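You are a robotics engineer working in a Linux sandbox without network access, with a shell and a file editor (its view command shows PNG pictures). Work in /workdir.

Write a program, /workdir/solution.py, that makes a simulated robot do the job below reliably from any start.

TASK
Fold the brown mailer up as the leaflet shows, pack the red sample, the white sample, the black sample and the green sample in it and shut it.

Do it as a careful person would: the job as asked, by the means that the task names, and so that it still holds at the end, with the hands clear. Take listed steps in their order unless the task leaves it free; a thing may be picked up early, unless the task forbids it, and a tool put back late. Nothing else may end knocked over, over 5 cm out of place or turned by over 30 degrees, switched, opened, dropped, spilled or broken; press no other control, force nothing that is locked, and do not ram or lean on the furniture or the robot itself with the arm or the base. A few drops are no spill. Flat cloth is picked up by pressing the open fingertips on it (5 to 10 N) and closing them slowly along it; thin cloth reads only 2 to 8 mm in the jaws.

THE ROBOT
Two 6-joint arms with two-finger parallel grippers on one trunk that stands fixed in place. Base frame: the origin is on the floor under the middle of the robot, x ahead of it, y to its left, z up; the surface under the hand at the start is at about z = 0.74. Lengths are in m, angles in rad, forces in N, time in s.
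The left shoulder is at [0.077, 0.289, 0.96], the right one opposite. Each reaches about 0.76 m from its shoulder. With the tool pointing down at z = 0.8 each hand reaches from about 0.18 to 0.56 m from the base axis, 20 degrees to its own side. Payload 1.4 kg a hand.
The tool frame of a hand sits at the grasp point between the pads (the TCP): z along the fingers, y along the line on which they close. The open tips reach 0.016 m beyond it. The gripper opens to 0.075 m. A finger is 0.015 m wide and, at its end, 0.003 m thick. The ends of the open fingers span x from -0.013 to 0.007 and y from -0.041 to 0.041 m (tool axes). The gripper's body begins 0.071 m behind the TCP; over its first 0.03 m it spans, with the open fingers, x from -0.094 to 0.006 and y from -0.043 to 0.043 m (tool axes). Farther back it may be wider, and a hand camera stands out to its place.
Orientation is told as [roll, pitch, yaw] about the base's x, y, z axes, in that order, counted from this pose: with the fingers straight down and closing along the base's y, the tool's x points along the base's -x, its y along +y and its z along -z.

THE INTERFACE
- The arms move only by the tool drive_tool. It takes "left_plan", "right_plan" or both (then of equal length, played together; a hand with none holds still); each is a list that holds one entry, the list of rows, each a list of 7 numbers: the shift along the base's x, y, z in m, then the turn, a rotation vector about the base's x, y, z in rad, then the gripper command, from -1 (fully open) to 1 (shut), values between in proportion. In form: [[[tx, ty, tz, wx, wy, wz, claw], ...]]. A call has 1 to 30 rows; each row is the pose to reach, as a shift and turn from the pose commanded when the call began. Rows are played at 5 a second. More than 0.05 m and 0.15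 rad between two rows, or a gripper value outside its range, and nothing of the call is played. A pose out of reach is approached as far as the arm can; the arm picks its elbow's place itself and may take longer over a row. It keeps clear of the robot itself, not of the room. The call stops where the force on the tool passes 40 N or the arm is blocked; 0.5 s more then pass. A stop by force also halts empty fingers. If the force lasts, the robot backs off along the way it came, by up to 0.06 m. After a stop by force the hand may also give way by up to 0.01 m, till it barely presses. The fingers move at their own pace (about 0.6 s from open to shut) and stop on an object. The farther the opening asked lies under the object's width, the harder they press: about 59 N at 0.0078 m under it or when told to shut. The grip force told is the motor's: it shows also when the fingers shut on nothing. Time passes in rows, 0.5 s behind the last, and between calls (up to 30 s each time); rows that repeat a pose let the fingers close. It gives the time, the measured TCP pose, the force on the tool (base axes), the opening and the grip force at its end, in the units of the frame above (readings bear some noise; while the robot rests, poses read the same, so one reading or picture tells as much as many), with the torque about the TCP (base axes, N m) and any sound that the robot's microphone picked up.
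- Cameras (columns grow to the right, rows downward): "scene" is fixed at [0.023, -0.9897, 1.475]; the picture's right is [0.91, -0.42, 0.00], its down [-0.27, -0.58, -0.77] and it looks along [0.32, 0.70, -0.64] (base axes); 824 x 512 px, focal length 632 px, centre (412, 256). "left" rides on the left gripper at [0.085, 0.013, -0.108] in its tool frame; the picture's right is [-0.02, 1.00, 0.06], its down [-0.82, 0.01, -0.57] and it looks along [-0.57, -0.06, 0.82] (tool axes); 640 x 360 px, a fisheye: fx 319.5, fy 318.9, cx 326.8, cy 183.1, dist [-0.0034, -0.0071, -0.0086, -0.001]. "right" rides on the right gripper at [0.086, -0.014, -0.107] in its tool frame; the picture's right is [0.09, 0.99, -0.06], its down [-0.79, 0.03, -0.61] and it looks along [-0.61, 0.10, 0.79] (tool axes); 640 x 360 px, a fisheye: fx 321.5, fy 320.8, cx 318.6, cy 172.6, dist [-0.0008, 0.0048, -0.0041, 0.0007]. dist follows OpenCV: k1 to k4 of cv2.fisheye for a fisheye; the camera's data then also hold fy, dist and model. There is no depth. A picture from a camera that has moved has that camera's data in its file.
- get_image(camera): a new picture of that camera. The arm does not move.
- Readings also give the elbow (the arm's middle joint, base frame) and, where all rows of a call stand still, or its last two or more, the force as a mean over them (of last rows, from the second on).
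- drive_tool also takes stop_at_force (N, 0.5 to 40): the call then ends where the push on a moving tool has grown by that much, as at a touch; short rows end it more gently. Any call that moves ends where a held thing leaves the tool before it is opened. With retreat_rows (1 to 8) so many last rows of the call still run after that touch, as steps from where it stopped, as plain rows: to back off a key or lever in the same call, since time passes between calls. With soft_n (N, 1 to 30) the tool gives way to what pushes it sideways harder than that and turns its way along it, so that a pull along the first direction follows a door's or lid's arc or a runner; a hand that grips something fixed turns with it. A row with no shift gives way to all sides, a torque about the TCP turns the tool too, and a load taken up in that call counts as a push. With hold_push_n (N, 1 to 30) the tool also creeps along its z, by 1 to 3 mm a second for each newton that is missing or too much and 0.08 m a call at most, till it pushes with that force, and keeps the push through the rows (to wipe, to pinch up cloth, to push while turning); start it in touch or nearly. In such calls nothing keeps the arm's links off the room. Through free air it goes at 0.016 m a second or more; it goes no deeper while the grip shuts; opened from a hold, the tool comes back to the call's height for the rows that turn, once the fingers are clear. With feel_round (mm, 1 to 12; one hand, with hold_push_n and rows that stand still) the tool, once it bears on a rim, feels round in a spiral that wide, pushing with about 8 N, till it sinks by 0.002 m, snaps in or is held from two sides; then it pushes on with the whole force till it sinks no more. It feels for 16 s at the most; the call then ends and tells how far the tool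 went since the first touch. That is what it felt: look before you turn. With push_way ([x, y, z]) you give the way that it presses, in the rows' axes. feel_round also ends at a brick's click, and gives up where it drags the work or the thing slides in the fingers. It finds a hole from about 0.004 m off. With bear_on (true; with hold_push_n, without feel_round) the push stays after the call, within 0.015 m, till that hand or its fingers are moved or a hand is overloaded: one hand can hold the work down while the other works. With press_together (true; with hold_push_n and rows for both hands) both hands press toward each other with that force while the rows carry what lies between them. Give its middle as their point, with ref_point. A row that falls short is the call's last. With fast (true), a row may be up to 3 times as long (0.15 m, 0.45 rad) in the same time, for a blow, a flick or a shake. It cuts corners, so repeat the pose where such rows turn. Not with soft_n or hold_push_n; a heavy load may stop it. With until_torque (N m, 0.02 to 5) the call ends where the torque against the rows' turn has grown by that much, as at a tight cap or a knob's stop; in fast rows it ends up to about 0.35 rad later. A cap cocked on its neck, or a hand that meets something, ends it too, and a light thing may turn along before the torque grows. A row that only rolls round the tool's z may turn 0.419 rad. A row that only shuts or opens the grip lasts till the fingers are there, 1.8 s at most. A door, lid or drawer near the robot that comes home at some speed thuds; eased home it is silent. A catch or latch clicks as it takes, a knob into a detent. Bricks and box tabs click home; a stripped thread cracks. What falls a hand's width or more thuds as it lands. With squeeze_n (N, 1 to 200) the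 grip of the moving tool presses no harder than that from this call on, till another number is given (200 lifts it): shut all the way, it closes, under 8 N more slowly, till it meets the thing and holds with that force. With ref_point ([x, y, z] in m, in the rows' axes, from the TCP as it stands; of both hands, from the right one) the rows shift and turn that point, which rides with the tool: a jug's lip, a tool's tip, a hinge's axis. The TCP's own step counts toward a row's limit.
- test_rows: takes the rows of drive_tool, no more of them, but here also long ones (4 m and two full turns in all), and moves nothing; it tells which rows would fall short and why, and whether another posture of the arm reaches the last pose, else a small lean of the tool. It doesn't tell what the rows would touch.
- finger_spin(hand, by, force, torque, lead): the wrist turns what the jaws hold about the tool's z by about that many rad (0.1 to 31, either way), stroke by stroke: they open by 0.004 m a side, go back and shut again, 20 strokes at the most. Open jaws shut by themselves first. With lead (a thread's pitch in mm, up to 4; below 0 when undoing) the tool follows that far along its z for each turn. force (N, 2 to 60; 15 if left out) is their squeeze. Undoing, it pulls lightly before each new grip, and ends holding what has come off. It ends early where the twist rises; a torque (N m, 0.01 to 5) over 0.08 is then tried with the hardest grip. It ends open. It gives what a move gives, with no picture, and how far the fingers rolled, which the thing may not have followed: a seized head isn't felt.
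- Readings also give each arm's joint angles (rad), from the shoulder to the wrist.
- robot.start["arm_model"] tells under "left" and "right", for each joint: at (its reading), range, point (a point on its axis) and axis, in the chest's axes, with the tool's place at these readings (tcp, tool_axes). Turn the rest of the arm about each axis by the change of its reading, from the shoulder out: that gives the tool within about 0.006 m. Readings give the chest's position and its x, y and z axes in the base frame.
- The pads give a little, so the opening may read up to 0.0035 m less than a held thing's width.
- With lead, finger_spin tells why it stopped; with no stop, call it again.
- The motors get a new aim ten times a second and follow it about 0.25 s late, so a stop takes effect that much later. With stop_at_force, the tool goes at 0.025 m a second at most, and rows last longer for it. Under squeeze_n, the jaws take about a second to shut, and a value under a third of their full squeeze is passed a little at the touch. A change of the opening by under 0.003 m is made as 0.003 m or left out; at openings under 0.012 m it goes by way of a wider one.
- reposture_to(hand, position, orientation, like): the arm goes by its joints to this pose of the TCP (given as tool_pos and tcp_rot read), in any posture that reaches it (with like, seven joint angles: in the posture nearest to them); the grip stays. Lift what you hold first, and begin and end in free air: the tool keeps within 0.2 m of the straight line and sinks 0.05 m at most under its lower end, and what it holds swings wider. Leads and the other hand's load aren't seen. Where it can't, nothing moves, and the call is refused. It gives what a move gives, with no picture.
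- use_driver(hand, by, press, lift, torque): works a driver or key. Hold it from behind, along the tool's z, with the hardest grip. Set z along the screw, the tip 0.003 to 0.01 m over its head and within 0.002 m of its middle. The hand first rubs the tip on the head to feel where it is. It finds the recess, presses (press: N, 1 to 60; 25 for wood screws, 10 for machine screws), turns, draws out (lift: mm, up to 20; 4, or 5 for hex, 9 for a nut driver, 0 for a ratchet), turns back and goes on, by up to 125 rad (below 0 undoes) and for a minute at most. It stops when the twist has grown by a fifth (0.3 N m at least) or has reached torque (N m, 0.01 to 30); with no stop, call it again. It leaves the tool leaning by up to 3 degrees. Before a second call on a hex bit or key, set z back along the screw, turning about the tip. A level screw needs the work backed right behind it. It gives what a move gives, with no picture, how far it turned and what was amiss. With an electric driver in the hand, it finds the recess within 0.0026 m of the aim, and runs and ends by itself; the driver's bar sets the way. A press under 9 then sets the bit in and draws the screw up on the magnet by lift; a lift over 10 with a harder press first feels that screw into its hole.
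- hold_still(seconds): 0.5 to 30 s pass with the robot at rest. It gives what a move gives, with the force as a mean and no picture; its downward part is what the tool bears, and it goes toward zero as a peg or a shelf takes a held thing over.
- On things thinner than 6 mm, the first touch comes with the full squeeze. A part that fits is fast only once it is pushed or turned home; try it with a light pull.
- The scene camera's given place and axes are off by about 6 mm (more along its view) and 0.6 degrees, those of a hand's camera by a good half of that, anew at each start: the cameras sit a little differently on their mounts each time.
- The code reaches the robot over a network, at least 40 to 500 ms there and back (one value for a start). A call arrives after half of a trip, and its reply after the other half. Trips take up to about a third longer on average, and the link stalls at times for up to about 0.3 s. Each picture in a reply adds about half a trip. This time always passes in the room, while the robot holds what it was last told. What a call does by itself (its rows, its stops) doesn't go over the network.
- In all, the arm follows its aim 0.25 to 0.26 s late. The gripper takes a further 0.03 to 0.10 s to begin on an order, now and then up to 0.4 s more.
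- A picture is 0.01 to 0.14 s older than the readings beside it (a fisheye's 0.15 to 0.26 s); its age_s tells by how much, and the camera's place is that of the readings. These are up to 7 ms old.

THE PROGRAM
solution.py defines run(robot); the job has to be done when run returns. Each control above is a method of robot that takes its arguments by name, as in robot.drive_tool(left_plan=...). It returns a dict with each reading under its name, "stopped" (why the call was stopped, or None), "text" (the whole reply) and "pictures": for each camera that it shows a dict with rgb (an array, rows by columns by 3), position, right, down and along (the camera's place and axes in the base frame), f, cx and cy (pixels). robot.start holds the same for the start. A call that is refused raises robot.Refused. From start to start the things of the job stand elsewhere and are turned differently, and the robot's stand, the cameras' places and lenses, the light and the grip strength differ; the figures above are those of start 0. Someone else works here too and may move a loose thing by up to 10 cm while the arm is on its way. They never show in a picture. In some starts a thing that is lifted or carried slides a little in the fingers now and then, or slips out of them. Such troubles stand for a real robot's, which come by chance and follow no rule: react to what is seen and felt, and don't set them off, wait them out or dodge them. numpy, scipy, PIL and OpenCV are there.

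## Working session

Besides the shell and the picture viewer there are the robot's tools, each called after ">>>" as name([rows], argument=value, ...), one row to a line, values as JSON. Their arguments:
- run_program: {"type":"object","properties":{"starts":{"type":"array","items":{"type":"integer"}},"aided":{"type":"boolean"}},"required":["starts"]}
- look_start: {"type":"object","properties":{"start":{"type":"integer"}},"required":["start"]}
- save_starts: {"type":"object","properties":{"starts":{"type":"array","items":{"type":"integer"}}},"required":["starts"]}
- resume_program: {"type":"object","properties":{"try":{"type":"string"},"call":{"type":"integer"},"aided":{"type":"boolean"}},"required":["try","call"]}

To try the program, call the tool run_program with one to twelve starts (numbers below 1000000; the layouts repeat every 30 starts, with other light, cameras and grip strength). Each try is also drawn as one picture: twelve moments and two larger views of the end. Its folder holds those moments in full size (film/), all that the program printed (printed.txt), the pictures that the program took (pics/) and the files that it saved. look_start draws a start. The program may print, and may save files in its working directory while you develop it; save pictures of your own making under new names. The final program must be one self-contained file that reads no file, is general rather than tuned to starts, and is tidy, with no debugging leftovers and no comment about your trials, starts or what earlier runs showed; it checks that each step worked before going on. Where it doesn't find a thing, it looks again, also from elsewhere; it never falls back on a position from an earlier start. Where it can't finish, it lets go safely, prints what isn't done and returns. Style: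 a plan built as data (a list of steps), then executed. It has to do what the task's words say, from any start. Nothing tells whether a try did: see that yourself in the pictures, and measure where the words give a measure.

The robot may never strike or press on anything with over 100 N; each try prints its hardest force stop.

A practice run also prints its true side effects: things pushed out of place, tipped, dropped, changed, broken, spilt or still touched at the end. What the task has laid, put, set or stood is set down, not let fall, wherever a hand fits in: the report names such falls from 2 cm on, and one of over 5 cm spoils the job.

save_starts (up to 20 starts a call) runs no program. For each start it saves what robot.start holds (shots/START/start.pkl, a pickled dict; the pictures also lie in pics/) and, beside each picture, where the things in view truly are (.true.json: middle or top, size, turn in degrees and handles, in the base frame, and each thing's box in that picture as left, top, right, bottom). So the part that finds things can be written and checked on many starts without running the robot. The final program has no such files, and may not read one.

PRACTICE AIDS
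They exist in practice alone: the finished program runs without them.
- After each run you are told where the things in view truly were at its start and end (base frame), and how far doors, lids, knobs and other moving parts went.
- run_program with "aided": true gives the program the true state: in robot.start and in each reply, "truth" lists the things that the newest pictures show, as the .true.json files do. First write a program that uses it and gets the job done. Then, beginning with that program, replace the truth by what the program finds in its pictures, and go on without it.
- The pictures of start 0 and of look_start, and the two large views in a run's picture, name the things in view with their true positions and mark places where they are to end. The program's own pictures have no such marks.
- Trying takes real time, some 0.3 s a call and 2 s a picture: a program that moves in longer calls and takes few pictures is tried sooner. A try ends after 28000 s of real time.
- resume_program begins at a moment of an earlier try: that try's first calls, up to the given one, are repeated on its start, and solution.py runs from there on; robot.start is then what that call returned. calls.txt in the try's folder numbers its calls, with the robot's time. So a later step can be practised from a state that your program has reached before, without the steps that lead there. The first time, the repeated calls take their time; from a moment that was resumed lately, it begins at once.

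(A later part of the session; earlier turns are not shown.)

>>> run_program(starts=[168,169,170,172,173,174,175,176,177,178,179,180])

```text
start 168: the program ran to its end; ended at 785 s after 393 calls; force stops 0; side effects: none; picture: runs/107_start168/film.png
truly, at the start (base frame, m): brown mailer middle [0.39, -0.097, 0.732], turned -93.0 degrees; red sample middle [0.475, 0.283, 0.739], turned 169.0 degrees; brown mailer inside top [0.394, -0.097, 0.733], turned -93.0 degrees; white sample middle [0.335, 0.281, 0.739], turned 132.0 degrees; black sample middle [0.475, -0.36, 0.739], turned 141.0 degrees; green sample middle [0.384, -0.38, 0.739], turned -158.0 degrees; brown mailer left front ear middle [0.302, 0.036, 0.732], turned to -0.0 degrees (shut 90.0, open 0.0); brown mailer left wall top middle [0.398, 0.073, 0.732], turned to 0.0 degrees (shut 90.0, open 0.0); brown mailer left outer wall middle [0.397, 0.038, 0.732], turned to 0.0 degrees (shut 90.0, open 0.0); brown mailer left inner wall middle [0.4, 0.107, 0.732], turned to 0.0 degrees (shut 90.0, open 0.0); brown mailer front wall middle [0.295, -0.092, 0.732], turned to 0.0 degrees (shut 90.0, open 0.0); brown mailer left back ear middle [0.49, 0.027, 0.732], turned to 0.0 degrees (shut 90.0, open 0.0); brown mailer right front ear middle [0.29, -0.221, 0.732], turned to -0.0 degrees (shut 90.0, open 0.0); brown mailer right outer wall middle [0.384, -0.232, 0.732], turned to 0.0 degrees (shut 90.0, open 0.0); brown mailer right wall top middle [0.382, -0.267, 0.732], turned to 0.0 degrees (shut 90.0, open 0.0); brown mailer right inner wall middle [0.381, -0.301, 0.732], turned to 0.0 degrees (shut 90.0, open 0.0)
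truly, at the end (base frame, m): brown mailer left wall top middle [0.386, 0.099, 0.795], turned to 90.1 degrees (shut 90.0, open 0.0); brown mailer right wall top middle [0.381, -0.102, 0.795], turned to 87.6 degrees (shut 90.0, open 0.0); brown mailer left lid wing middle [0.386, 0.09, 0.769], turned to 91.3 degrees (shut 90.0, open 0.0); brown mailer right lid wing middle [0.381, -0.093, 0.769], turned to 91.3 degrees (shut 90.0, open 0.0); brown mailer left outer wall middle [0.386, 0.102, 0.764], turned to 89.6 degrees (shut 90.0, open 0.0); brown mailer left inner wall middle [0.386, 0.095, 0.764], turned to 89.3 degrees (shut 90.0, open 0.0); brown mailer right outer wall middle [0.381, -0.105, 0.764], turned to 89.6 degrees (shut 90.0, open 0.0); brown mailer right inner wall middle [0.381, -0.098, 0.764], turned to 91.7 degrees (shut 90.0, open 0.0); brown mailer lid middle [0.384, -0.001, 0.793], turned to 90.9 degrees (shut 90.0, open 0.0); brown mailer front wall middle [0.319, 0.0, 0.763], turned to 89.2 degrees (shut 90.0, open 0.0); brown mailer tuck flap middle [0.322, 0.0, 0.762], turned to 88.7 degrees (shut 90.0, open 0.0); brown mailer back wall middle [0.447, -0.003, 0.764], turned to 91.2 degrees (shut 90.0, open 0.0); glue bottle middle [0.375, 0.443, 0.818], turned -132.0 degrees; white spirit bottle middle [0.678, 0.359, 0.854], turned -37.0 degrees
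truly, parts that move: brown mailer left front ear turns from 90 (shut) to 0 (open) degrees: -0 at the start, -0 to 93.4 on the way, 89.6 at the end; brown mailer left wall top turns from 90 (shut) to 0 (open) degrees: 0 at the start, -0.1 to 98 on the way, 90.1 at the end; brown mailer left outer wall turns from 90 (shut) to 0 (open) degrees: 0 at the start, 0 to 90.4 on the way, 89.6 at the end; brown mailer left inner wall turns from 90 (shut) to 0 (open) degrees: 0 at the start, 0 to 110 on the way, 89.3 at the end; brown mailer front wall turns from 90 (shut) to 0 (open) degrees: 0 at the start, 0 to 92.1 on the way, 89.2 at the end; brown mailer left back ear turns from 90 (shut) to 0 (open) degrees: 0 at the start, 0 to 91.5 on the way, 89.6 at the end; brown mailer right front ear turns from 90 (shut) to 0 (open) degrees: -0 at the start, -0 to 91.2 on the way, 89.6 at the end; brown mailer right outer wall turns from 90 (shut) to 0 (open) degrees: 0 at the start, 0 to 90.4 on the way, 89.6 at the end
move samples out of the way: the white sample is not where it was put
pack the black sample: the black sample is not in the fingers
The mailer is folded, packed and shut.

start 169: the program ran to its end; ended at 849 s after 364 calls; force stops 0; side effects: none; picture: runs/107_start169/film.png
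truly, at the start (base frame, m): brown mailer middle [0.429, -0.001, 0.748], turned 113.0 degrees; red sample middle [0.403, -0.381, 0.755], turned 12.0 degrees; brown mailer inside top [0.425, -0.003, 0.749], turned 113.0 degrees; white sample middle [0.63, 0.14, 0.755], turned 139.0 degrees; black sample middle [0.37, 0.282, 0.755], turned 146.0 degrees; green sample middle [0.347, -0.462, 0.755], turned 26.0 degrees; brown mailer left lid wing middle [0.299, -0.183, 0.748], turned to 0.0 degrees (shut 90.0, open 0.0); brown mailer left back ear middle [0.393, -0.157, 0.748], turned to 0.0 degrees (shut 90.0, open 0.0); brown mailer lid middle [0.255, -0.076, 0.748], turned to -0.0 degrees (shut 90.0, open 0.0); brown mailer back wall middle [0.341, -0.039, 0.748], turned to -0.0 degrees (shut 90.0, open 0.0); brown mailer tuck flap middle [0.172, -0.112, 0.748], turned to -0.0 degrees (shut 90.0, open 0.0); brown mailer left outer wall middle [0.482, -0.125, 0.748], turned to 0.0 degrees (shut 90.0, open 0.0); brown mailer left wall top middle [0.496, -0.157, 0.748], turned to 0.0 degrees (shut 90.0, open 0.0); brown mailer left inner wall middle [0.51, -0.189, 0.748], turned to 0.0 degrees (shut 90.0, open 0.0); brown mailer right lid wing middle [0.208, 0.029, 0.748], turned to 0.0 degrees (shut 90.0, open 0.0); brown mailer right inner wall middle [0.348, 0.186, 0.748], turned to 0.0 degrees (shut 90.0, open 0.0)
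truly, at the end (base frame, m): brown mailer left wall top middle [0.381, 0.101, 0.811], turned to 84.3 degrees (shut 90.0, open 0.0); brown mailer right wall top middle [0.387, -0.1, 0.811], turned to 89.3 degrees (shut 90.0, open 0.0); brown mailer left lid wing middle [0.381, 0.092, 0.785], turned to 92.2 degrees (shut 90.0, open 0.0); brown mailer right lid wing middle [0.386, -0.091, 0.785], turned to 90.7 degrees (shut 90.0, open 0.0); brown mailer left outer wall middle [0.381, 0.104, 0.78], turned to 89.6 degrees (shut 90.0, open 0.0); brown mailer left inner wall middle [0.381, 0.097, 0.78], turned to 95.0 degrees (shut 90.0, open 0.0); brown mailer right outer wall middle [0.387, -0.103, 0.78], turned to 89.6 degrees (shut 90.0, open 0.0); brown mailer right inner wall middle [0.387, -0.096, 0.78], turned to 90.0 degrees (shut 90.0, open 0.0); brown mailer lid middle [0.384, 0.0, 0.808], turned to 90.9 degrees (shut 90.0, open 0.0); brown mailer front wall middle [0.32, -0.001, 0.779], turned to 89.2 degrees (shut 90.0, open 0.0); brown mailer tuck flap middle [0.323, -0.001, 0.778], turned to 88.7 degrees (shut 90.0, open 0.0); brown mailer back wall middle [0.447, 0.002, 0.779], turned to 91.2 degrees (shut 90.0, open 0.0)
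truly, parts that move: brown mailer left lid wing turns from 90 (shut) to 0 (open) degrees: 0 at the start, 0 to 172 on the way, 92.2 at the end; brown mailer left back ear turns from 90 (shut) to 0 (open) degrees: 0 at the start, 0 to 93.9 on the way, 89.6 at the end; brown mailer lid turns from 90 (shut) to 0 (open) degrees: -0 at the start, -0.9 to 90.9 on the way, 90.9 at the end; brown mailer back wall turns from 90 (shut) to 0 (open) degrees: -0 at the start, -0 to 91.2 on the way, 91.2 at the end; brown mailer tuck flap turns from 90 (shut) to 0 (open) degrees: -0 at the start, -0 to 109.9 on the way, 88.7 at the end; brown mailer left outer wall turns from 90 (shut) to 0 (open) degrees: 0 at the start, 0 to 90.4 on the way, 89.6 at the end; brown mailer left wall top turns from 90 (shut) to 0 (open) degrees: 0 at the start, 0 to 98.4 on the way, 84.3 at the end; brown mailer left inner wall turns from 90 (shut) to 0 (open) degrees: 0 at the start, 0 to 111.1 on the way, 95 at the end
The mailer is folded, packed and shut.

start 170: the program ran to its end; ended at 884 s after 365 calls; force stops 0; side effects: none; picture: runs/107_start170/film.png
truly, at the start (base frame, m): brown mailer middle [0.36, -0.091, 0.732], turned -94.0 degrees; red sample middle [0.654, 0.041, 0.739], turned 7.0 degrees; brown mailer inside top [0.364, -0.092, 0.733], turned -94.0 degrees; white sample middle [0.482, -0.351, 0.739], turned -74.0 degrees; black sample middle [0.443, -0.503, 0.739], turned 165.0 degrees; green sample middle [0.549, 0.252, 0.739], turned -143.0 degrees; brown mailer right outer wall middle [0.351, -0.226, 0.732], turned to 0.0 degrees (shut 90.0, open 0.0); brown mailer right wall top middle [0.349, -0.261, 0.732], turned to 0.0 degrees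 (shut 90.0, open 0.0); brown mailer right front ear middle [0.258, -0.214, 0.732], turned to -0.0 degrees (shut 90.0, open 0.0); brown mailer right inner wall middle [0.347, -0.295, 0.732], turned to 0.0 degrees (shut 90.0, open 0.0); brown mailer right back ear middle [0.446, -0.226, 0.732], turned to 0.0 degrees (shut 90.0, open 0.0); brown mailer front wall middle [0.265, -0.085, 0.732], turned to 0.0 degrees (shut 90.0, open 0.0); brown mailer back wall middle [0.456, -0.097, 0.732], turned to -0.0 degrees (shut 90.0, open 0.0); brown mailer right lid wing middle [0.543, -0.219, 0.732], turned to 0.0 degrees (shut 90.0, open 0.0); brown mailer lid middle [0.549, -0.103, 0.732], turned to -0.0 degrees (shut 90.0, open 0.0); brown mailer left outer wall middle [0.369, 0.043, 0.732], turned to 0.0 degrees (shut 90.0, open 0.0)
truly, at the end (base frame, m): brown mailer left wall top middle [0.386, 0.098, 0.795], turned to 89.0 degrees (shut 90.0, open 0.0); brown mailer right wall top middle [0.388, -0.102, 0.795], turned to 89.3 degrees (shut 90.0, open 0.0); brown mailer left front ear middle [0.351, 0.098, 0.762], turned to 89.6 degrees (shut 90.0, open 0.0); brown mailer right lid wing middle [0.387, -0.093, 0.769], turned to 92.2 degrees (shut 90.0, open 0.0); brown mailer left lid wing middle [0.386, 0.089, 0.769], turned to 92.5 degrees (shut 90.0, open 0.0); brown mailer right outer wall middle [0.388, -0.106, 0.763], turned to 89.6 degrees (shut 90.0, open 0.0); brown mailer left outer wall middle [0.386, 0.101, 0.763], turned to 89.6 degrees (shut 90.0, open 0.0); brown mailer right inner wall middle [0.388, -0.099, 0.764], turned to 90.1 degrees (shut 90.0, open 0.0); brown mailer left inner wall middle [0.386, 0.094, 0.764], turned to 90.4 degrees (shut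 90.0, open 0.0); brown mailer lid middle [0.387, -0.002, 0.792], turned to 90.9 degrees (shut 90.0, open 0.0); brown mailer front wall middle [0.323, -0.003, 0.763], turned to 89.2 degrees (shut 90.0, open 0.0); brown mailer tuck flap middle [0.326, -0.003, 0.762], turned to 88.7 degrees (shut 90.0, open 0.0); brown mailer back wall middle [0.45, -0.002, 0.763], turned to 91.2 degrees (shut 90.0, open 0.0)
truly, parts that move: brown mailer right outer wall turns from 90 (shut) to 0 (open) degrees: 0 at the start, 0 to 90.3 on the way, 89.6 at the end; brown mailer right wall top turns from 90 (shut) to 0 (open) degrees: 0 at the start, 0 to 97.6 on the way, 89.3 at the end; brown mailer right front ear turns from 90 (shut) to 0 (open) degrees: -0 at the start, -0 to 90.8 on the way, 89.6 at the end; brown mailer right inner wall turns from 90 (shut) to 0 (open) degrees: 0 at the start, 0 to 111.3 on the way, 90.1 at the end; brown mailer right back ear turns from 90 (shut) to 0 (open) degrees: 0 at the start, 0 to 90.7 on the way, 89.6 at the end; brown mailer front wall turns from 90 (shut) to 0 (open) degrees: 0 at the start, 0 to 92.1 on the way, 89.2 at the end; brown mailer back wall turns from 90 (shut) to 0 (open) degrees: -0 at the start, -0 to 91.2 on the way, 91.2 at the end; brown mailer right lid wing turns from 90 (shut) to 0 (open) degrees: 0 at the start, 0 to 172 on the way, 92.2 at the end
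pack the black sample: the black sample is not in the fingers
The mailer is folded, packed and shut.

start 172: the program ran to its end; ended at 759 s after 361 calls; force stops 0; side effects: none; picture: runs/107_start172/film.png
truly, at the start (base frame, m): brown mailer middle [0.438, 0.112, 0.741], turned -90.0 degrees; red sample middle [0.373, -0.223, 0.748], turned -97.0 degrees; brown mailer inside top [0.442, 0.112, 0.742], turned -90.0 degrees; white sample middle [0.584, 0.371, 0.748], turned 128.0 degrees; black sample middle [0.458, -0.318, 0.748], turned 105.0 degrees; green sample middle [0.392, 0.497, 0.748], turned 27.0 degrees; brown mailer left front ear middle [0.343, 0.24, 0.741], turned to -0.0 degrees (shut 90.0, open 0.0); brown mailer right front ear middle [0.344, -0.017, 0.741], turned to -0.0 degrees (shut 90.0, open 0.0); brown mailer left outer wall middle [0.437, 0.247, 0.741], turned to 0.0 degrees (shut 90.0, open 0.0); brown mailer front wall middle [0.343, 0.112, 0.741], turned to 0.0 degrees (shut 90.0, open 0.0); brown mailer left wall top middle [0.437, 0.282, 0.741], turned to 0.0 degrees (shut 90.0, open 0.0); brown mailer left inner wall middle [0.437, 0.316, 0.741], turned to 0.0 degrees (shut 90.0, open 0.0); brown mailer right wall top middle [0.439, -0.058, 0.741], turned to 0.0 degrees (shut 90.0, open 0.0); brown mailer right outer wall middle [0.439, -0.023, 0.741], turned to 0.0 degrees (shut 90.0, open 0.0); brown mailer right inner wall middle [0.439, -0.092, 0.741], turned to 0.0 degrees (shut 90.0, open 0.0); brown mailer left back ear middle [0.531, 0.241, 0.741], turned to 0.0 degrees (shut 90.0, open 0.0)
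truly, at the end (base frame, m): brown mailer left wall top middle [0.384, 0.1, 0.804], turned to 86.0 degrees (shut 90.0, open 0.0); brown mailer right wall top middle [0.384, -0.101, 0.804], turned to 89.8 degrees (shut 90.0, open 0.0); brown mailer left lid wing middle [0.384, 0.091, 0.778], turned to 91.4 degrees (shut 90.0, open 0.0); brown mailer right lid wing middle [0.384, -0.092, 0.778], turned to 91.3 degrees (shut 90.0, open 0.0); brown mailer left outer wall middle [0.384, 0.103, 0.772], turned to 89.6 degrees (shut 90.0, open 0.0); brown mailer left inner wall middle [0.384, 0.096, 0.773], turned to 93.3 degrees (shut 90.0, open 0.0); brown mailer right outer wall middle [0.384, -0.104, 0.772], turned to 89.6 degrees (shut 90.0, open 0.0); brown mailer right inner wall middle [0.384, -0.097, 0.773], turned to 89.6 degrees (shut 90.0, open 0.0); brown mailer lid middle [0.384, -0.001, 0.801], turned to 91.0 degrees (shut 90.0, open 0.0); brown mailer front wall middle [0.32, -0.001, 0.772], turned to 89.2 degrees (shut 90.0, open 0.0); brown mailer tuck flap middle [0.323, -0.001, 0.771], turned to 88.6 degrees (shut 90.0, open 0.0); brown mailer back wall middle [0.447, -0.001, 0.772], turned to 91.2 degrees (shut 90.0, open 0.0)
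truly, parts that move: brown mailer left front ear turns from 90 (shut) to 0 (open) degrees: -0 at the start, -0 to 90.8 on the way, 89.6 at the end; brown mailer right front ear turns from 90 (shut) to 0 (open) degrees: -0 at the start, -0 to 91 on the way, 89.6 at the end; brown mailer left outer wall turns from 90 (shut) to 0 (open) degrees: 0 at the start, 0 to 90.4 on the way, 89.6 at the end; brown mailer front wall turns from 90 (shut) to 0 (open) degrees: 0 at the start, 0 to 89.5 on the way, 89.2 at the end; brown mailer left wall top turns from 90 (shut) to 0 (open) degrees: 0 at the start, 0 to 98 on the way, 86 at the end; brown mailer left inner wall turns from 90 (shut) to 0 (open) degrees: 0 at the start, 0 to 109.2 on the way, 93.3 at the end; brown mailer right wall top turns from 90 (shut) to 0 (open) degrees: 0 at the start, -0.1 to 98.2 on the way, 89.8 at the end; brown mailer right outer wall turns from 90 (shut) to 0 (open) degrees: 0 at the start, 0 to 90.4 on the way, 89.6 at the end
pack the green sample: the green sample is not where it was seen
The mailer is folded, packed and shut.

start 173: the program ran to its end; ended at 785 s after 349 calls; force stops 0; side effects: none; picture: runs/107_start173/film.png
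truly, at the start (base frame, m): brown mailer middle [0.413, -0.149, 0.733], turned -95.0 degrees; red sample middle [0.235, -0.424, 0.74], turned -61.0 degrees; brown mailer inside top [0.417, -0.15, 0.734], turned -95.0 degrees; white sample middle [0.422, 0.15, 0.74], turned -126.0 degrees; black sample middle [0.365, -0.461, 0.74], turned 137.0 degrees; green sample middle [0.397, 0.32, 0.74], turned -171.0 degrees; brown mailer left front ear middle [0.33, -0.014, 0.733], turned to -0.0 degrees (shut 90.0, open 0.0); brown mailer right front ear middle [0.309, -0.27, 0.733], turned to -0.0 degrees (shut 90.0, open 0.0); brown mailer right outer wall middle [0.403, -0.284, 0.733], turned to 0.0 degrees (shut 90.0, open 0.0); brown mailer front wall middle [0.318, -0.142, 0.733], turned to 0.0 degrees (shut 90.0, open 0.0); brown mailer right wall top middle [0.4, -0.319, 0.733], turned to 0.0 degrees (shut 90.0, open 0.0); brown mailer left wall top middle [0.427, 0.02, 0.733], turned to 0.0 degrees (shut 90.0, open 0.0); brown mailer left inner wall middle [0.429, 0.054, 0.733], turned to 0.0 degrees (shut 90.0, open 0.0); brown mailer right inner wall middle [0.397, -0.353, 0.733], turned to 0.0 degrees (shut 90.0, open 0.0); brown mailer left outer wall middle [0.424, -0.015, 0.733], turned to 0.0 degrees (shut 90.0, open 0.0); brown mailer right back ear middle [0.497, -0.285, 0.733], turned to 0.0 degrees (shut 90.0, open 0.0)
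truly, at the end (base frame, m): brown mailer left wall top middle [0.38, 0.09, 0.796], turned to 85.9 degrees (shut 90.0, open 0.0); brown mailer right wall top middle [0.379, -0.111, 0.796], turned to 88.9 degrees (shut 90.0, open 0.0); brown mailer left lid wing middle [0.38, 0.081, 0.77], turned to 91.9 degrees (shut 90.0, open 0.0); brown mailer right lid wing middle [0.379, -0.102, 0.77], turned to 91.7 degrees (shut 90.0, open 0.0); brown mailer left outer wall middle [0.38, 0.093, 0.764], turned to 89.6 degrees (shut 90.0, open 0.0); brown mailer left inner wall middle [0.38, 0.086, 0.765], turned to 93.4 degrees (shut 90.0, open 0.0); brown mailer right outer wall middle [0.379, -0.114, 0.764], turned to 89.6 degrees (shut 90.0, open 0.0); brown mailer right inner wall middle [0.379, -0.107, 0.765], turned to 90.4 degrees (shut 90.0, open 0.0); brown mailer lid middle [0.38, -0.01, 0.793], turned to 90.9 degrees (shut 90.0, open 0.0); brown mailer front wall middle [0.315, -0.01, 0.764], turned to 89.2 degrees (shut 90.0, open 0.0); brown mailer tuck flap middle [0.318, -0.01, 0.763], turned to 88.7 degrees (shut 90.0, open 0.0); white spirit bottle middle [0.477, 0.5, 0.854], turned 163.0 degrees
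truly, parts that move: brown mailer left front ear turns from 90 (shut) to 0 (open) degrees: -0 at the start, -0 to 90.9 on the way, 89.6 at the end; brown mailer right front ear turns from 90 (shut) to 0 (open) degrees: -0 at the start, -0 to 90.6 on the way, 89.6 at the end; brown mailer right outer wall turns from 90 (shut) to 0 (open) degrees: 0 at the start, 0 to 90.4 on the way, 89.6 at the end; brown mailer front wall turns from 90 (shut) to 0 (open) degrees: 0 at the start, 0 to 91.8 on the way, 89.2 at the end; brown mailer right wall top turns from 90 (shut) to 0 (open) degrees: 0 at the start, 0 to 97.9 on the way, 88.9 at the end; brown mailer left wall top turns from 90 (shut) to 0 (open) degrees: 0 at the start, -0.1 to 97.7 on the way, 85.9 at the end; brown mailer left inner wall turns from 90 (shut) to 0 (open) degrees: 0 at the start, 0 to 109.6 on the way, 93.4 at the end; brown mailer right inner wall turns from 90 (shut) to 0 (open) degrees: 0 at the start, 0 to 111.4 on the way, 90.4 at the end
move samples out of the way: the white sample is not where it was seen
The mailer is folded, packed and shut.

start 174: the program ran to its end; ended at 837 s after 369 calls; force stops 0; side effects: none; picture: runs/107_start174/film.png
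truly, at the start (base frame, m): brown mailer middle [0.372, 0.151, 0.738], turned -93.0 degrees; red sample middle [0.58, 0.446, 0.746], turned 89.0 degrees; brown mailer inside top [0.376, 0.15, 0.74], turned -93.0 degrees; white sample middle [0.516, -0.102, 0.746], turned 59.0 degrees; black sample middle [0.414, -0.187, 0.746], turned 12.0 degrees; green sample middle [0.313, 0.452, 0.746], turned 160.0 degrees; brown mailer right front ear middle [0.272, 0.026, 0.738], turned to -0.0 degrees (shut 90.0, open 0.0); brown mailer right wall top middle [0.365, -0.019, 0.738], turned to 0.0 degrees (shut 90.0, open 0.0); brown mailer right inner wall middle [0.363, -0.053, 0.738], turned to 0.0 degrees (shut 90.0, open 0.0); brown mailer right outer wall middle [0.366, 0.016, 0.738], turned to 0.0 degrees (shut 90.0, open 0.0); brown mailer front wall middle [0.277, 0.155, 0.738], turned to 0.0 degrees (shut 90.0, open 0.0); brown mailer right back ear middle [0.461, 0.018, 0.738], turned to 0.0 degrees (shut 90.0, open 0.0); brown mailer left front ear middle [0.284, 0.283, 0.738], turned to -0.0 degrees (shut 90.0, open 0.0); brown mailer left outer wall middle [0.378, 0.285, 0.738], turned to 0.0 degrees (shut 90.0, open 0.0); brown mailer left wall top middle [0.38, 0.32, 0.738], turned to 0.0 degrees (shut 90.0, open 0.0); brown mailer left inner wall middle [0.382, 0.355, 0.738], turned to 0.0 degrees (shut 90.0, open 0.0)
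truly, at the end (base frame, m): brown mailer left wall top middle [0.387, 0.125, 0.801], turned to 88.4 degrees (shut 90.0, open 0.0); brown mailer right wall top middle [0.384, -0.076, 0.802], turned to 83.5 degrees (shut 90.0, open 0.0); brown mailer left lid wing middle [0.387, 0.116, 0.775], turned to 91.8 degrees (shut 90.0, open 0.0); brown mailer right lid wing middle [0.384, -0.067, 0.775], turned to 91.5 degrees (shut 90.0, open 0.0); brown mailer left outer wall middle [0.387, 0.128, 0.77], turned to 89.6 degrees (shut 90.0, open 0.0); brown mailer left inner wall middle [0.387, 0.121, 0.77], turned to 90.9 degrees (shut 90.0, open 0.0); brown mailer right outer wall middle [0.384, -0.079, 0.77], turned to 89.6 degrees (shut 90.0, open 0.0); brown mailer right inner wall middle [0.384, -0.072, 0.771], turned to 95.8 degrees (shut 90.0, open 0.0); brown mailer lid middle [0.386, 0.024, 0.799], turned to 90.9 degrees (shut 90.0, open 0.0); brown mailer front wall middle [0.321, 0.025, 0.769], turned to 89.2 degrees (shut 90.0, open 0.0); brown mailer tuck flap middle [0.324, 0.025, 0.768], turned to 88.7 degrees (shut 90.0, open 0.0); brown mailer back wall middle [0.449, 0.023, 0.77], turned to 91.2 degrees (shut 90.0, open 0.0); wood stain tin middle [0.383, -0.417, 0.796], turned 2.0 degrees; glue bottle middle [0.542, -0.395, 0.824], turned -146.0 degrees
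truly, parts that move: brown mailer right front ear turns from 90 (shut) to 0 (open) degrees: -0 at the start, -0 to 90.5 on the way, 89.6 at the end; brown mailer right wall top turns from 90 (shut) to 0 (open) degrees: 0 at the start, -0.2 to 97.9 on the way, 83.5 at the end; brown mailer right inner wall turns from 90 (shut) to 0 (open) degrees: 0 at the start, 0 to 110.6 on the way, 95.8 at the end; brown mailer right outer wall turns from 90 (shut) to 0 (open) degrees: 0 at the start, 0 to 90.3 on the way, 89.6 at the end; brown mailer front wall turns from 90 (shut) to 0 (open) degrees: 0 at the start, 0 to 92.1 on the way, 89.2 at the end; brown mailer right back ear turns from 90 (shut) to 0 (open) degrees: 0 at the start, 0 to 90.7 on the way, 89.6 at the end; brown mailer left front ear turns from 90 (shut) to 0 (open) degrees: -0 at the start, -0 to 93.8 on the way, 89.6 at the end; brown mailer left outer wall turns from 90 (shut) to 0 (open) degrees: 0 at the start, 0 to 90.4 on the way, 89.6 at the end
move samples out of the way: the black sample is not in the fingers
The mailer is folded, packed and shut.

start 175: the program ran to its end; ended at 853 s after 392 calls; force stops 0; side effects: none; picture: runs/107_start175/film.png
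truly, at the start (base frame, m): brown mailer middle [0.404, 0.026, 0.739], turned -59.0 degrees; red sample middle [0.368, -0.313, 0.747], turned -40.0 degrees; brown mailer inside top [0.407, 0.029, 0.741], turned -59.0 degrees; white sample middle [0.414, 0.471, 0.747], turned -147.0 degrees; black sample middle [0.499, 0.374, 0.747], turned -89.0 degrees; green sample middle [0.516, -0.257, 0.747], turned 64.0 degrees; brown mailer left inner wall middle [0.297, 0.201, 0.739], turned to 0.0 degrees (shut 90.0, open 0.0); brown mailer front wall middle [0.322, -0.023, 0.739], turned to 0.0 degrees (shut 90.0, open 0.0); brown mailer left wall top middle [0.315, 0.171, 0.739], turned to 0.0 degrees (shut 90.0, open 0.0); brown mailer left outer wall middle [0.333, 0.142, 0.739], turned to 0.0 degrees (shut 90.0, open 0.0); brown mailer left front ear middle [0.256, 0.087, 0.739], turned to -0.0 degrees (shut 90.0, open 0.0); brown mailer right front ear middle [0.39, -0.132, 0.739], turned to -0.0 degrees (shut 90.0, open 0.0); brown mailer left back ear middle [0.417, 0.185, 0.739], turned to 0.0 degrees (shut 90.0, open 0.0); brown mailer right outer wall middle [0.474, -0.089, 0.739], turned to 0.0 degrees (shut 90.0, open 0.0); brown mailer right wall top middle [0.492, -0.119, 0.739], turned to 0.0 degrees (shut 90.0, open 0.0); brown mailer left lid wing middle [0.506, 0.224, 0.739], turned to 0.0 degrees (shut 90.0, open 0.0)
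truly, at the end (base frame, m): brown mailer right wall top middle [0.383, -0.1, 0.802], turned to 88.8 degrees (shut 90.0, open 0.0); brown mailer left wall top middle [0.383, 0.1, 0.802], turned to 88.9 degrees (shut 90.0, open 0.0); brown mailer right lid wing middle [0.382, -0.091, 0.777], turned to 92.3 degrees (shut 90.0, open 0.0); brown mailer left lid wing middle [0.383, 0.091, 0.777], turned to 92.1 degrees (shut 90.0, open 0.0); brown mailer right outer wall middle [0.383, -0.103, 0.771], turned to 89.6 degrees (shut 90.0, open 0.0); brown mailer left outer wall middle [0.383, 0.104, 0.771], turned to 89.6 degrees (shut 90.0, open 0.0); brown mailer right inner wall middle [0.383, -0.096, 0.772], turned to 90.5 degrees (shut 90.0, open 0.0); brown mailer left inner wall middle [0.383, 0.097, 0.772], turned to 90.5 degrees (shut 90.0, open 0.0); brown mailer lid middle [0.383, 0.0, 0.8], turned to 90.9 degrees (shut 90.0, open 0.0); brown mailer front wall middle [0.318, 0.0, 0.771], turned to 89.2 degrees (shut 90.0, open 0.0); brown mailer tuck flap middle [0.321, 0.0, 0.77], turned to 88.7 degrees (shut 90.0, open 0.0); brown mailer back wall middle [0.446, 0.0, 0.771], turned to 91.2 degrees (shut 90.0, open 0.0); glue bottle middle [0.34, -0.52, 0.825], turned -147.0 degrees
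truly, parts that move: brown mailer left inner wall turns from 90 (shut) to 0 (open) degrees: 0 at the start, 0 to 107.5 on the way, 90.5 at the end; brown mailer front wall turns from 90 (shut) to 0 (open) degrees: 0 at the start, 0 to 91.3 on the way, 89.2 at the end; brown mailer left wall top turns from 90 (shut) to 0 (open) degrees: 0 at the start, 0 to 98 on the way, 88.9 at the end; brown mailer left outer wall turns from 90 (shut) to 0 (open) degrees: 0 at the start, 0 to 90.4 on the way, 89.6 at the end; brown mailer left front ear turns from 90 (shut) to 0 (open) degrees: -0 at the start, -0 to 92.2 on the way, 89.6 at the end; brown mailer right front ear turns from 90 (shut) to 0 (open) degrees: -0 at the start, -0 to 90.6 on the way, 89.6 at the end; brown mailer left back ear turns from 90 (shut) to 0 (open) degrees: 0 at the start, 0 to 90.4 on the way, 89.6 at the end; brown mailer right outer wall turns from 90 (shut) to 0 (open) degrees: 0 at the start, 0 to 90.3 on the way, 89.6 at the end
pack the red sample: the red sample is not where it was seen
pack the black sample: the black sample is not in the fingers
The mailer is folded, packed and shut.

start 176: the program ran to its end; ended at 643 s after 300 calls; force stops 0; side effects: none; picture: runs/107_start176/film.png
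truly, at the start (base frame, m): brown mailer middle [0.41, 0.069, 0.738], turned -92.0 degrees; red sample middle [0.392, 0.388, 0.745], turned 0.0 degrees; brown mailer inside top [0.414, 0.069, 0.739], turned -92.0 degrees; white sample middle [0.592, 0.298, 0.745], turned -43.0 degrees; black sample middle [0.585, -0.261, 0.745], turned -169.0 degrees; green sample middle [0.493, -0.345, 0.745], turned 89.0 degrees; brown mailer left front ear middle [0.321, 0.201, 0.738], turned to -0.0 degrees (shut 90.0, open 0.0); brown mailer left outer wall middle [0.415, 0.204, 0.738], turned to 0.0 degrees (shut 90.0, open 0.0); brown mailer left wall top middle [0.416, 0.239, 0.738], turned to 0.0 degrees (shut 90.0, open 0.0); brown mailer front wall middle [0.315, 0.073, 0.738], turned to 0.0 degrees (shut 90.0, open 0.0); brown mailer left inner wall middle [0.418, 0.273, 0.738], turned to 0.0 degrees (shut 90.0, open 0.0); brown mailer left back ear middle [0.509, 0.194, 0.738], turned to 0.0 degrees (shut 90.0, open 0.0); brown mailer back wall middle [0.506, 0.066, 0.738], turned to -0.0 degrees (shut 90.0, open 0.0); brown mailer right front ear middle [0.311, -0.056, 0.738], turned to -0.0 degrees (shut 90.0, open 0.0); brown mailer right inner wall middle [0.403, -0.135, 0.738], turned to 0.0 degrees (shut 90.0, open 0.0); brown mailer right wall top middle [0.404, -0.101, 0.738], turned to 0.0 degrees (shut 90.0, open 0.0)
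truly, at the end (base frame, m): brown mailer left wall top middle [0.381, 0.107, 0.801], turned to 90.0 degrees (shut 90.0, open 0.0); brown mailer right wall top middle [0.38, -0.094, 0.801], turned to 90.2 degrees (shut 90.0, open 0.0); brown mailer left lid wing middle [0.381, 0.097, 0.775], turned to 92.0 degrees (shut 90.0, open 0.0); brown mailer right lid wing middle [0.38, -0.085, 0.775], turned to 91.3 degrees (shut 90.0, open 0.0); brown mailer left outer wall middle [0.381, 0.11, 0.77], turned to 89.6 degrees (shut 90.0, open 0.0); brown mailer left inner wall middle [0.381, 0.103, 0.77], turned to 89.3 degrees (shut 90.0, open 0.0); brown mailer right outer wall middle [0.38, -0.097, 0.77], turned to 89.6 degrees (shut 90.0, open 0.0); brown mailer right inner wall middle [0.38, -0.09, 0.77], turned to 89.1 degrees (shut 90.0, open 0.0); brown mailer lid middle [0.381, 0.006, 0.799], turned to 90.9 degrees (shut 90.0, open 0.0); brown mailer front wall middle [0.316, 0.006, 0.769], turned to 89.2 degrees (shut 90.0, open 0.0); brown mailer tuck flap middle [0.319, 0.006, 0.768], turned to 88.7 degrees (shut 90.0, open 0.0); brown mailer back wall middle [0.444, 0.006, 0.77], turned to 91.2 degrees (shut 90.0, open 0.0)
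truly, parts that move: brown mailer left front ear turns from 90 (shut) to 0 (open) degrees: -0 at the start, -0 to 94.3 on the way, 89.6 at the end; brown mailer left outer wall turns from 90 (shut) to 0 (open) degrees: 0 at the start, 0 to 90.4 on the way, 89.6 at the end; brown mailer left wall top turns from 90 (shut) to 0 (open) degrees: 0 at the start, 0 to 98 on the way, 90 at the end; brown mailer front wall turns from 90 (shut) to 0 (open) degrees: 0 at the start, 0 to 92.1 on the way, 89.2 at the end; brown mailer left inner wall turns from 90 (shut) to 0 (open) degrees: 0 at the start, 0 to 104.9 on the way, 89.3 at the end; brown mailer left back ear turns from 90 (shut) to 0 (open) degrees: 0 at the start, 0 to 92.9 on the way, 89.6 at the end; brown mailer back wall turns from 90 (shut) to 0 (open) degrees: -0 at the start, -0 to 91.2 on the way, 91.2 at the end; brown mailer right front ear turns from 90 (shut) to 0 (open) degrees: -0 at the start, -0 to 90.6 on the way, 89.6 at the end
The mailer is folded, packed and shut.

start 177: the program ran to its end; ended at 929 s after 386 calls; force stops 1, the hardest at 40 N; side effects: none; picture: runs/107_start177/film.png
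truly, at the start (base frame, m): brown mailer middle [0.318, 0.076, 0.741], turned -95.0 degrees; red sample middle [0.45, -0.268, 0.749], turned 125.0 degrees; brown mailer inside top [0.322, 0.075, 0.743], turned -95.0 degrees; white sample middle [0.537, -0.25, 0.749], turned 138.0 degrees; black sample middle [0.246, 0.377, 0.749], turned 110.0 degrees; green sample middle [0.59, 0.256, 0.749], turned -99.0 degrees; brown mailer right outer wall middle [0.306, -0.059, 0.741], turned to 0.0 degrees (shut 90.0, open 0.0); brown mailer right wall top middle [0.303, -0.094, 0.741], turned to 0.0 degrees (shut 90.0, open 0.0); brown mailer left outer wall middle [0.331, 0.21, 0.741], turned to 0.0 degrees (shut 90.0, open 0.0); brown mailer right inner wall middle [0.299, -0.128, 0.741], turned to 0.0 degrees (shut 90.0, open 0.0); brown mailer left back ear middle [0.424, 0.195, 0.741], turned to 0.0 degrees (shut 90.0, open 0.0); brown mailer right back ear middle [0.4, -0.061, 0.741], turned to 0.0 degrees (shut 90.0, open 0.0); brown mailer left wall top middle [0.334, 0.245, 0.741], turned to 0.0 degrees (shut 90.0, open 0.0); brown mailer left inner wall middle [0.337, 0.279, 0.741], turned to 0.0 degrees (shut 90.0, open 0.0); brown mailer right front ear middle [0.213, -0.044, 0.741], turned to -0.0 degrees (shut 90.0, open 0.0); brown mailer back wall middle [0.414, 0.067, 0.741], turned to -0.0 degrees (shut 90.0, open 0.0)
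truly, at the end (base frame, m): brown mailer right wall top middle [0.383, -0.106, 0.804], turned to 89.8 degrees (shut 90.0, open 0.0); brown mailer left wall top middle [0.379, 0.094, 0.804], turned to 89.5 degrees (shut 90.0, open 0.0); brown mailer right lid wing middle [0.383, -0.097, 0.778], turned to 92.5 degrees (shut 90.0, open 0.0); brown mailer left lid wing middle [0.379, 0.085, 0.778], turned to 92.7 degrees (shut 90.0, open 0.0); brown mailer right outer wall middle [0.383, -0.109, 0.773], turned to 89.6 degrees (shut 90.0, open 0.0); brown mailer left outer wall middle [0.379, 0.098, 0.773], turned to 89.6 degrees (shut 90.0, open 0.0); brown mailer right inner wall middle [0.383, -0.102, 0.773], turned to 89.6 degrees (shut 90.0, open 0.0); brown mailer left inner wall middle [0.379, 0.09, 0.773], turned to 89.8 degrees (shut 90.0, open 0.0); brown mailer lid middle [0.381, -0.006, 0.802], turned to 90.9 degrees (shut 90.0, open 0.0); brown mailer front wall middle [0.316, -0.007, 0.772], turned to 89.2 degrees (shut 90.0, open 0.0); brown mailer tuck flap middle [0.319, -0.007, 0.771], turned to 88.7 degrees (shut 90.0, open 0.0); brown mailer back wall middle [0.444, -0.005, 0.773], turned to 91.2 degrees (shut 90.0, open 0.0)
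truly, parts that move: brown mailer right outer wall turns from 90 (shut) to 0 (open) degrees: 0 at the start, 0 to 90.4 on the way, 89.6 at the end; brown mailer right wall top turns from 90 (shut) to 0 (open) degrees: 0 at the start, -0.1 to 98.1 on the way, 89.8 at the end; brown mailer left outer wall turns from 90 (shut) to 0 (open) degrees: 0 at the start, 0 to 90.4 on the way, 89.6 at the end; brown mailer right inner wall turns from 90 (shut) to 0 (open) degrees: 0 at the start, 0 to 109.9 on the way, 89.6 at the end; brown mailer left back ear turns from 90 (shut) to 0 (open) degrees: 0 at the start, 0 to 91 on the way, 89.6 at the end; brown mailer right back ear turns from 90 (shut) to 0 (open) degrees: 0 at the start, 0 to 90.8 on the way, 89.6 at the end; brown mailer left wall top turns from 90 (shut) to 0 (open) degrees: 0 at the start, 0 to 97.7 on the way, 89.5 at the end; brown mailer left inner wall turns from 90 (shut) to 0 (open) degrees: 0 at the start, 0 to 104 on the way, 89.8 at the end
pack the black sample: the black sample is not in the fingers
pack the green sample: the green sample is not in the fingers
The mailer is folded, packed and shut.

start 178: the program ran to its end; ended at 834 s after 386 calls; force stops 0; side effects: none; picture: runs/107_start178/film.png
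truly, at the start (base frame, m): brown mailer middle [0.426, 0.132, 0.745], turned -63.0 degrees; red sample middle [0.328, -0.205, 0.752], turned 43.0 degrees; brown mailer inside top [0.43, 0.134, 0.746], turned -63.0 degrees; white sample middle [0.324, 0.448, 0.752], turned 8.0 degrees; black sample middle [0.508, 0.382, 0.752], turned -175.0 degrees; green sample middle [0.461, -0.163, 0.752], turned 118.0 degrees; brown mailer left front ear middle [0.284, 0.204, 0.745], turned to -0.0 degrees (shut 90.0, open 0.0); brown mailer left outer wall middle [0.365, 0.253, 0.745], turned to 0.0 degrees (shut 90.0, open 0.0); brown mailer left wall top middle [0.349, 0.284, 0.745], turned to 0.0 degrees (shut 90.0, open 0.0); brown mailer left inner wall middle [0.333, 0.314, 0.745], turned to 0.0 degrees (shut 90.0, open 0.0); brown mailer right front ear middle [0.401, -0.025, 0.745], turned to -0.0 degrees (shut 90.0, open 0.0); brown mailer left back ear middle [0.452, 0.29, 0.745], turned to 0.0 degrees (shut 90.0, open 0.0); brown mailer front wall middle [0.342, 0.089, 0.745], turned to 0.0 degrees (shut 90.0, open 0.0); brown mailer back wall middle [0.512, 0.176, 0.745], turned to -0.0 degrees (shut 90.0, open 0.0); brown mailer right outer wall middle [0.488, 0.012, 0.745], turned to 0.0 degrees (shut 90.0, open 0.0); brown mailer right wall top middle [0.504, -0.019, 0.745], turned to 0.0 degrees (shut 90.0, open 0.0)
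truly, at the end (base frame, m): brown mailer right wall top middle [0.385, -0.101, 0.808], turned to 86.0 degrees (shut 90.0, open 0.0); brown mailer left wall top middle [0.382, 0.099, 0.808], turned to 88.8 degrees (shut 90.0, open 0.0); brown mailer right lid wing middle [0.385, -0.093, 0.782], turned to 91.8 degrees (shut 90.0, open 0.0); brown mailer left lid wing middle [0.382, 0.09, 0.782], turned to 91.5 degrees (shut 90.0, open 0.0); brown mailer right outer wall middle [0.385, -0.105, 0.777], turned to 89.6 degrees (shut 90.0, open 0.0); brown mailer left outer wall middle [0.382, 0.102, 0.777], turned to 89.6 degrees (shut 90.0, open 0.0); brown mailer right inner wall middle [0.385, -0.098, 0.777], turned to 93.3 degrees (shut 90.0, open 0.0); brown mailer left inner wall middle [0.382, 0.095, 0.777], turned to 90.5 degrees (shut 90.0, open 0.0); brown mailer lid middle [0.384, -0.001, 0.806], turned to 91.0 degrees (shut 90.0, open 0.0); brown mailer front wall middle [0.319, -0.002, 0.776], turned to 89.2 degrees (shut 90.0, open 0.0); brown mailer tuck flap middle [0.322, -0.002, 0.775], turned to 88.7 degrees (shut 90.0, open 0.0); brown mailer back wall middle [0.447, 0.0, 0.777], turned to 91.2 degrees (shut 90.0, open 0.0); leaflet middle [0.704, -0.318, 0.876], turned -89.0 degrees
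truly, parts that move: brown mailer left front ear turns from 90 (shut) to 0 (open) degrees: -0 at the start, -0 to 93.7 on the way, 89.6 at the end; brown mailer left outer wall turns from 90 (shut) to 0 (open) degrees: 0 at the start, 0 to 90.4 on the way, 89.6 at the end; brown mailer left wall top turns from 90 (shut) to 0 (open) degrees: 0 at the start, 0 to 98 on the way, 88.8 at the end; brown mailer left inner wall turns from 90 (shut) to 0 (open) degrees: 0 at the start, 0 to 109.6 on the way, 90.5 at the end; brown mailer right front ear turns from 90 (shut) to 0 (open) degrees: -0 at the start, -0 to 90.8 on the way, 89.6 at the end; brown mailer left back ear turns from 90 (shut) to 0 (open) degrees: 0 at the start, 0 to 92.5 on the way, 89.6 at the end; brown mailer front wall turns from 90 (shut) to 0 (open) degrees: 0 at the start, 0 to 92.1 on the way, 89.2 at the end; brown mailer back wall turns from 90 (shut) to 0 (open) degrees: -0 at the start, -0 to 91.3 on the way, 91.2 at the end
The mailer is folded, packed and shut.

start 179: the program ran to its end; ended at 813 s after 349 calls; force stops 0; side effects: none; picture: runs/107_start179/film.png
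truly, at the start (base frame, m): brown mailer middle [0.364, -0.054, 0.741], turned -109.0 degrees; red sample middle [0.36, 0.29, 0.748], turned -40.0 degrees; brown mailer inside top [0.368, -0.055, 0.742], turned -109.0 degrees; white sample middle [0.448, -0.325, 0.748], turned 101.0 degrees; black sample middle [0.307, -0.392, 0.748], turned 29.0 degrees; green sample middle [0.46, 0.297, 0.748], turned -121.0 degrees; brown mailer left front ear middle [0.316, 0.098, 0.741], turned to -0.0 degrees (shut 90.0, open 0.0); brown mailer left outer wall middle [0.408, 0.074, 0.741], turned to 0.0 degrees (shut 90.0, open 0.0); brown mailer right outer wall middle [0.321, -0.182, 0.741], turned to 0.0 degrees (shut 90.0, open 0.0); brown mailer left wall top middle [0.419, 0.107, 0.741], turned to 0.0 degrees (shut 90.0, open 0.0); brown mailer right wall top middle [0.31, -0.215, 0.741], turned to 0.0 degrees (shut 90.0, open 0.0); brown mailer left inner wall middle [0.43, 0.139, 0.741], turned to 0.0 degrees (shut 90.0, open 0.0); brown mailer right inner wall middle [0.299, -0.248, 0.741], turned to 0.0 degrees (shut 90.0, open 0.0); brown mailer right back ear middle [0.413, -0.206, 0.741], turned to 0.0 degrees (shut 90.0, open 0.0); brown mailer front wall middle [0.274, -0.024, 0.741], turned to 0.0 degrees (shut 90.0, open 0.0); brown mailer right front ear middle [0.234, -0.146, 0.741], turned to -0.0 degrees (shut 90.0, open 0.0)
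truly, at the end (base frame, m): brown mailer left wall top middle [0.378, 0.11, 0.804], turned to 87.8 degrees (shut 90.0, open 0.0); brown mailer right wall top middle [0.371, -0.091, 0.804], turned to 85.3 degrees (shut 90.0, open 0.0); brown mailer left lid wing middle [0.378, 0.101, 0.778], turned to 92.2 degrees (shut 90.0, open 0.0); brown mailer right lid wing middle [0.371, -0.082, 0.778], turned to 92.0 degrees (shut 90.0, open 0.0); brown mailer left outer wall middle [0.378, 0.113, 0.773], turned to 89.6 degrees (shut 90.0, open 0.0); brown mailer right outer wall middle [0.371, -0.094, 0.773], turned to 89.6 degrees (shut 90.0, open 0.0); brown mailer right inner wall middle [0.371, -0.087, 0.774], turned to 94.0 degrees (shut 90.0, open 0.0); brown mailer left inner wall middle [0.378, 0.106, 0.773], turned to 91.5 degrees (shut 90.0, open 0.0); brown mailer lid middle [0.375, 0.01, 0.802], turned to 90.9 degrees (shut 90.0, open 0.0); brown mailer front wall middle [0.31, 0.012, 0.772], turned to 89.2 degrees (shut 90.0, open 0.0); brown mailer tuck flap middle [0.313, 0.012, 0.771], turned to 88.7 degrees (shut 90.0, open 0.0); brown mailer back wall middle [0.438, 0.007, 0.773], turned to 91.2 degrees (shut 90.0, open 0.0); glue bottle middle [0.331, 0.497, 0.827], turned -178.0 degrees; wood stain tin middle [0.479, 0.472, 0.798], turned 174.0 degrees
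truly, parts that move: brown mailer left front ear turns from 90 (shut) to 0 (open) degrees: -0 at the start, -0 to 97.6 on the way, 89.6 at the end; brown mailer left outer wall turns from 90 (shut) to 0 (open) degrees: 0 at the start, 0 to 90.4 on the way, 89.6 at the end; brown mailer right outer wall turns from 90 (shut) to 0 (open) degrees: 0 at the start, 0 to 90.3 on the way, 89.6 at the end; brown mailer left wall top turns from 90 (shut) to 0 (open) degrees: 0 at the start, 0 to 98 on the way, 87.8 at the end; brown mailer right wall top turns from 90 (shut) to 0 (open) degrees: 0 at the start, 0 to 85.5 on the way, 85.3 at the end; brown mailer left inner wall turns from 90 (shut) to 0 (open) degrees: 0 at the start, 0 to 109.5 on the way, 91.5 at the end; brown mailer right inner wall turns from 90 (shut) to 0 (open) degrees: 0 at the start, 0 to 107 on the way, 94 at the end; brown mailer right back ear turns from 90 (shut) to 0 (open) degrees: 0 at the start, 0 to 90.7 on the way, 89.6 at the end
The mailer is folded, packed and shut.

start 180: the program ran to its end; ended at 701 s after 319 calls; force stops 0; side effects: none; picture: runs/107_start180/film.png
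truly, at the start (base frame, m): brown mailer middle [0.319, -0.069, 0.741], turned -80.0 degrees; red sample middle [0.303, 0.297, 0.748], turned 163.0 degrees; brown mailer inside top [0.323, -0.068, 0.742], turned -80.0 degrees; white sample middle [0.22, -0.31, 0.748], turned 16.0 degrees; black sample middle [0.499, 0.313, 0.748], turned -75.0 degrees; green sample middle [0.36, -0.48, 0.748], turned -32.0 degrees; brown mailer right wall top middle [0.347, -0.237, 0.741], turned to 0.0 degrees (shut 90.0, open 0.0); brown mailer right inner wall middle [0.353, -0.27, 0.741], turned to 0.0 degrees (shut 90.0, open 0.0); brown mailer right outer wall middle [0.341, -0.202, 0.741], turned to 0.0 degrees (shut 90.0, open 0.0); brown mailer right front ear middle [0.247, -0.212, 0.741], turned to -0.0 degrees (shut 90.0, open 0.0); brown mailer right back ear middle [0.433, -0.18, 0.741], turned to 0.0 degrees (shut 90.0, open 0.0); brown mailer left wall top middle [0.29, 0.098, 0.741], turned to 0.0 degrees (shut 90.0, open 0.0); brown mailer left outer wall middle [0.296, 0.064, 0.741], turned to 0.0 degrees (shut 90.0, open 0.0); brown mailer left inner wall middle [0.285, 0.132, 0.741], turned to 0.0 degrees (shut 90.0, open 0.0); brown mailer left front ear middle [0.204, 0.042, 0.741], turned to -0.0 degrees (shut 90.0, open 0.0); brown mailer left back ear middle [0.39, 0.073, 0.741], turned to 0.0 degrees (shut 90.0, open 0.0)
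truly, at the end (base frame, m): brown mailer right wall top middle [0.383, -0.089, 0.804], turned to 90.4 degrees (shut 90.0, open 0.0); brown mailer left wall top middle [0.384, 0.111, 0.804], turned to 88.7 degrees (shut 90.0, open 0.0); brown mailer right lid wing middle [0.383, -0.081, 0.778], turned to 91.1 degrees (shut 90.0, open 0.0); brown mailer left lid wing middle [0.384, 0.102, 0.778], turned to 91.6 degrees (shut 90.0, open 0.0); brown mailer right outer wall middle [0.383, -0.093, 0.773], turned to 89.6 degrees (shut 90.0, open 0.0); brown mailer left outer wall middle [0.384, 0.114, 0.773], turned to 89.6 degrees (shut 90.0, open 0.0); brown mailer left inner wall middle [0.384, 0.107, 0.773], turned to 90.6 degrees (shut 90.0, open 0.0); brown mailer right inner wall middle [0.383, -0.086, 0.773], turned to 88.9 degrees (shut 90.0, open 0.0); brown mailer lid middle [0.384, 0.011, 0.802], turned to 90.9 degrees (shut 90.0, open 0.0); brown mailer front wall middle [0.319, 0.011, 0.772], turned to 89.2 degrees (shut 90.0, open 0.0); brown mailer tuck flap middle [0.322, 0.011, 0.771], turned to 88.7 degrees (shut 90.0, open 0.0); glue bottle middle [0.429, 0.478, 0.827], turned 98.0 degrees
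truly, parts that move: brown mailer right wall top turns from 90 (shut) to 0 (open) degrees: 0 at the start, 0 to 98.5 on the way, 90.4 at the end; brown mailer right inner wall turns from 90 (shut) to 0 (open) degrees: 0 at the start, 0 to 110.3 on the way, 88.9 at the end; brown mailer right outer wall turns from 90 (shut) to 0 (open) degrees: 0 at the start, 0 to 90.3 on the way, 89.6 at the end; brown mailer right front ear turns from 90 (shut) to 0 (open) degrees: -0 at the start, -0 to 90.7 on the way, 89.6 at the end; brown mailer right back ear turns from 90 (shut) to 0 (open) degrees: 0 at the start, 0 to 90.1 on the way, 89.6 at the end; brown mailer left wall top turns from 90 (shut) to 0 (open) degrees: 0 at the start, 0 to 98.1 on the way, 88.7 at the end; brown mailer left outer wall turns from 90 (shut) to 0 (open) degrees: 0 at the start, 0 to 90.4 on the way, 89.6 at the end; brown mailer left inner wall turns from 90 (shut) to 0 (open) degrees: 0 at the start, 0 to 109 on the way, 90.6 at the end
The mailer is folded, packed and shut.
```

```bash
cd /workdir && ls runs/107_start168 runs/107_start168/film && ls runs/107_start168/pics | tail -30 && cat dev/moved.py && cat runs/107_start177/printed.txt && grep -n -i "stop" runs/107_start177/calls.txt | head; tail -5 runs/107_start177/calls.txt
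```

```text
runs/107_start168:
calls.txt
film
film.png
pics
printed.txt
solution.py

runs/107_start168/film:
00_0s.png
01_81s.png
02_120s.png
03_176s.png
04_247s.png
05_301s.png
06_427s.png
07_508s.png
08_588s.png
09_622s.png
10_695s.png
11_785s.png
362_right.json
362_right.png
369_right.json
369_right.png
372_left.json
372_left.png
373_right.json
373_right.png
374_scene.json
374_scene.png
377_right.json
377_right.png
386_left.json
386_left.png
387_right.json
387_right.png
388_scene.json
388_scene.png
410_left.json
410_left.png
411_right.json
411_right.png
412_scene.json
412_scene.png
425_left.json
425_left.png
426_right.json
426_right.png
427_scene.json
427_scene.png
"moved.py RUN...: clusters of features that shifted between the first and the last scene picture"
import sys,glob,os,cv2,json,numpy as np
S=cv2.SIFT_create(contrastThreshold=0.02)
for r in sys.argv[1:]:
    for d in sorted(glob.glob(f'/workdir/runs/{r}_*'),key=lambda d:int(d.split('start')[1])):
        P=sorted(glob.glob(d+'/pics/*_scene.png'))
        if len(P)<2: print(d,'no pictures'); continue
        (k0,f0),(k1,f1)=(S.detectAndCompute(cv2.resize(cv2.imread(p,0),None,fx=2,fy=2),None) for p in (P[0],P[-1]))
        M=[a for a,b in cv2.BFMatcher().knnMatch(f0,f1,2) if a.distance<.7*b.distance]
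        a=np.array([k0[m.queryIdx].pt for m in M])/2; b=np.array([k1[m.trainIdx].pt for m in M])/2; v=b-a; mv=np.linalg.norm(v,axis=1)>1.2
        o=''
        if mv.sum()>8:
            H,inl=cv2.findHomography(a[mv],b[mv],cv2.RANSAC,1.0)
            if H is not None and inl.sum()>=12: k=inl.ravel()>0; o='MOVED %d features at %s by %s px (max %.0f)'%(k.sum(),a[mv][k].mean(0).round(),np.median(v[mv][k],0).round(),np.linalg.norm(v[mv][k],axis=1).max())
        print(os.path.basename(d),int(d.split('start')[1])%30,os.path.basename(P[-1]),'still',(~mv).sum(),o)
pack the black sample: the black sample is not in the fingers
pack the green sample: the green sample is not in the fingers
The mailer is folded, packed and shut.
382 921.7 s drive_tool
383 926.8 s drive_tool
384 927.2 s get_image
385 927.8 s get_image
386 928.4 s get_image
```

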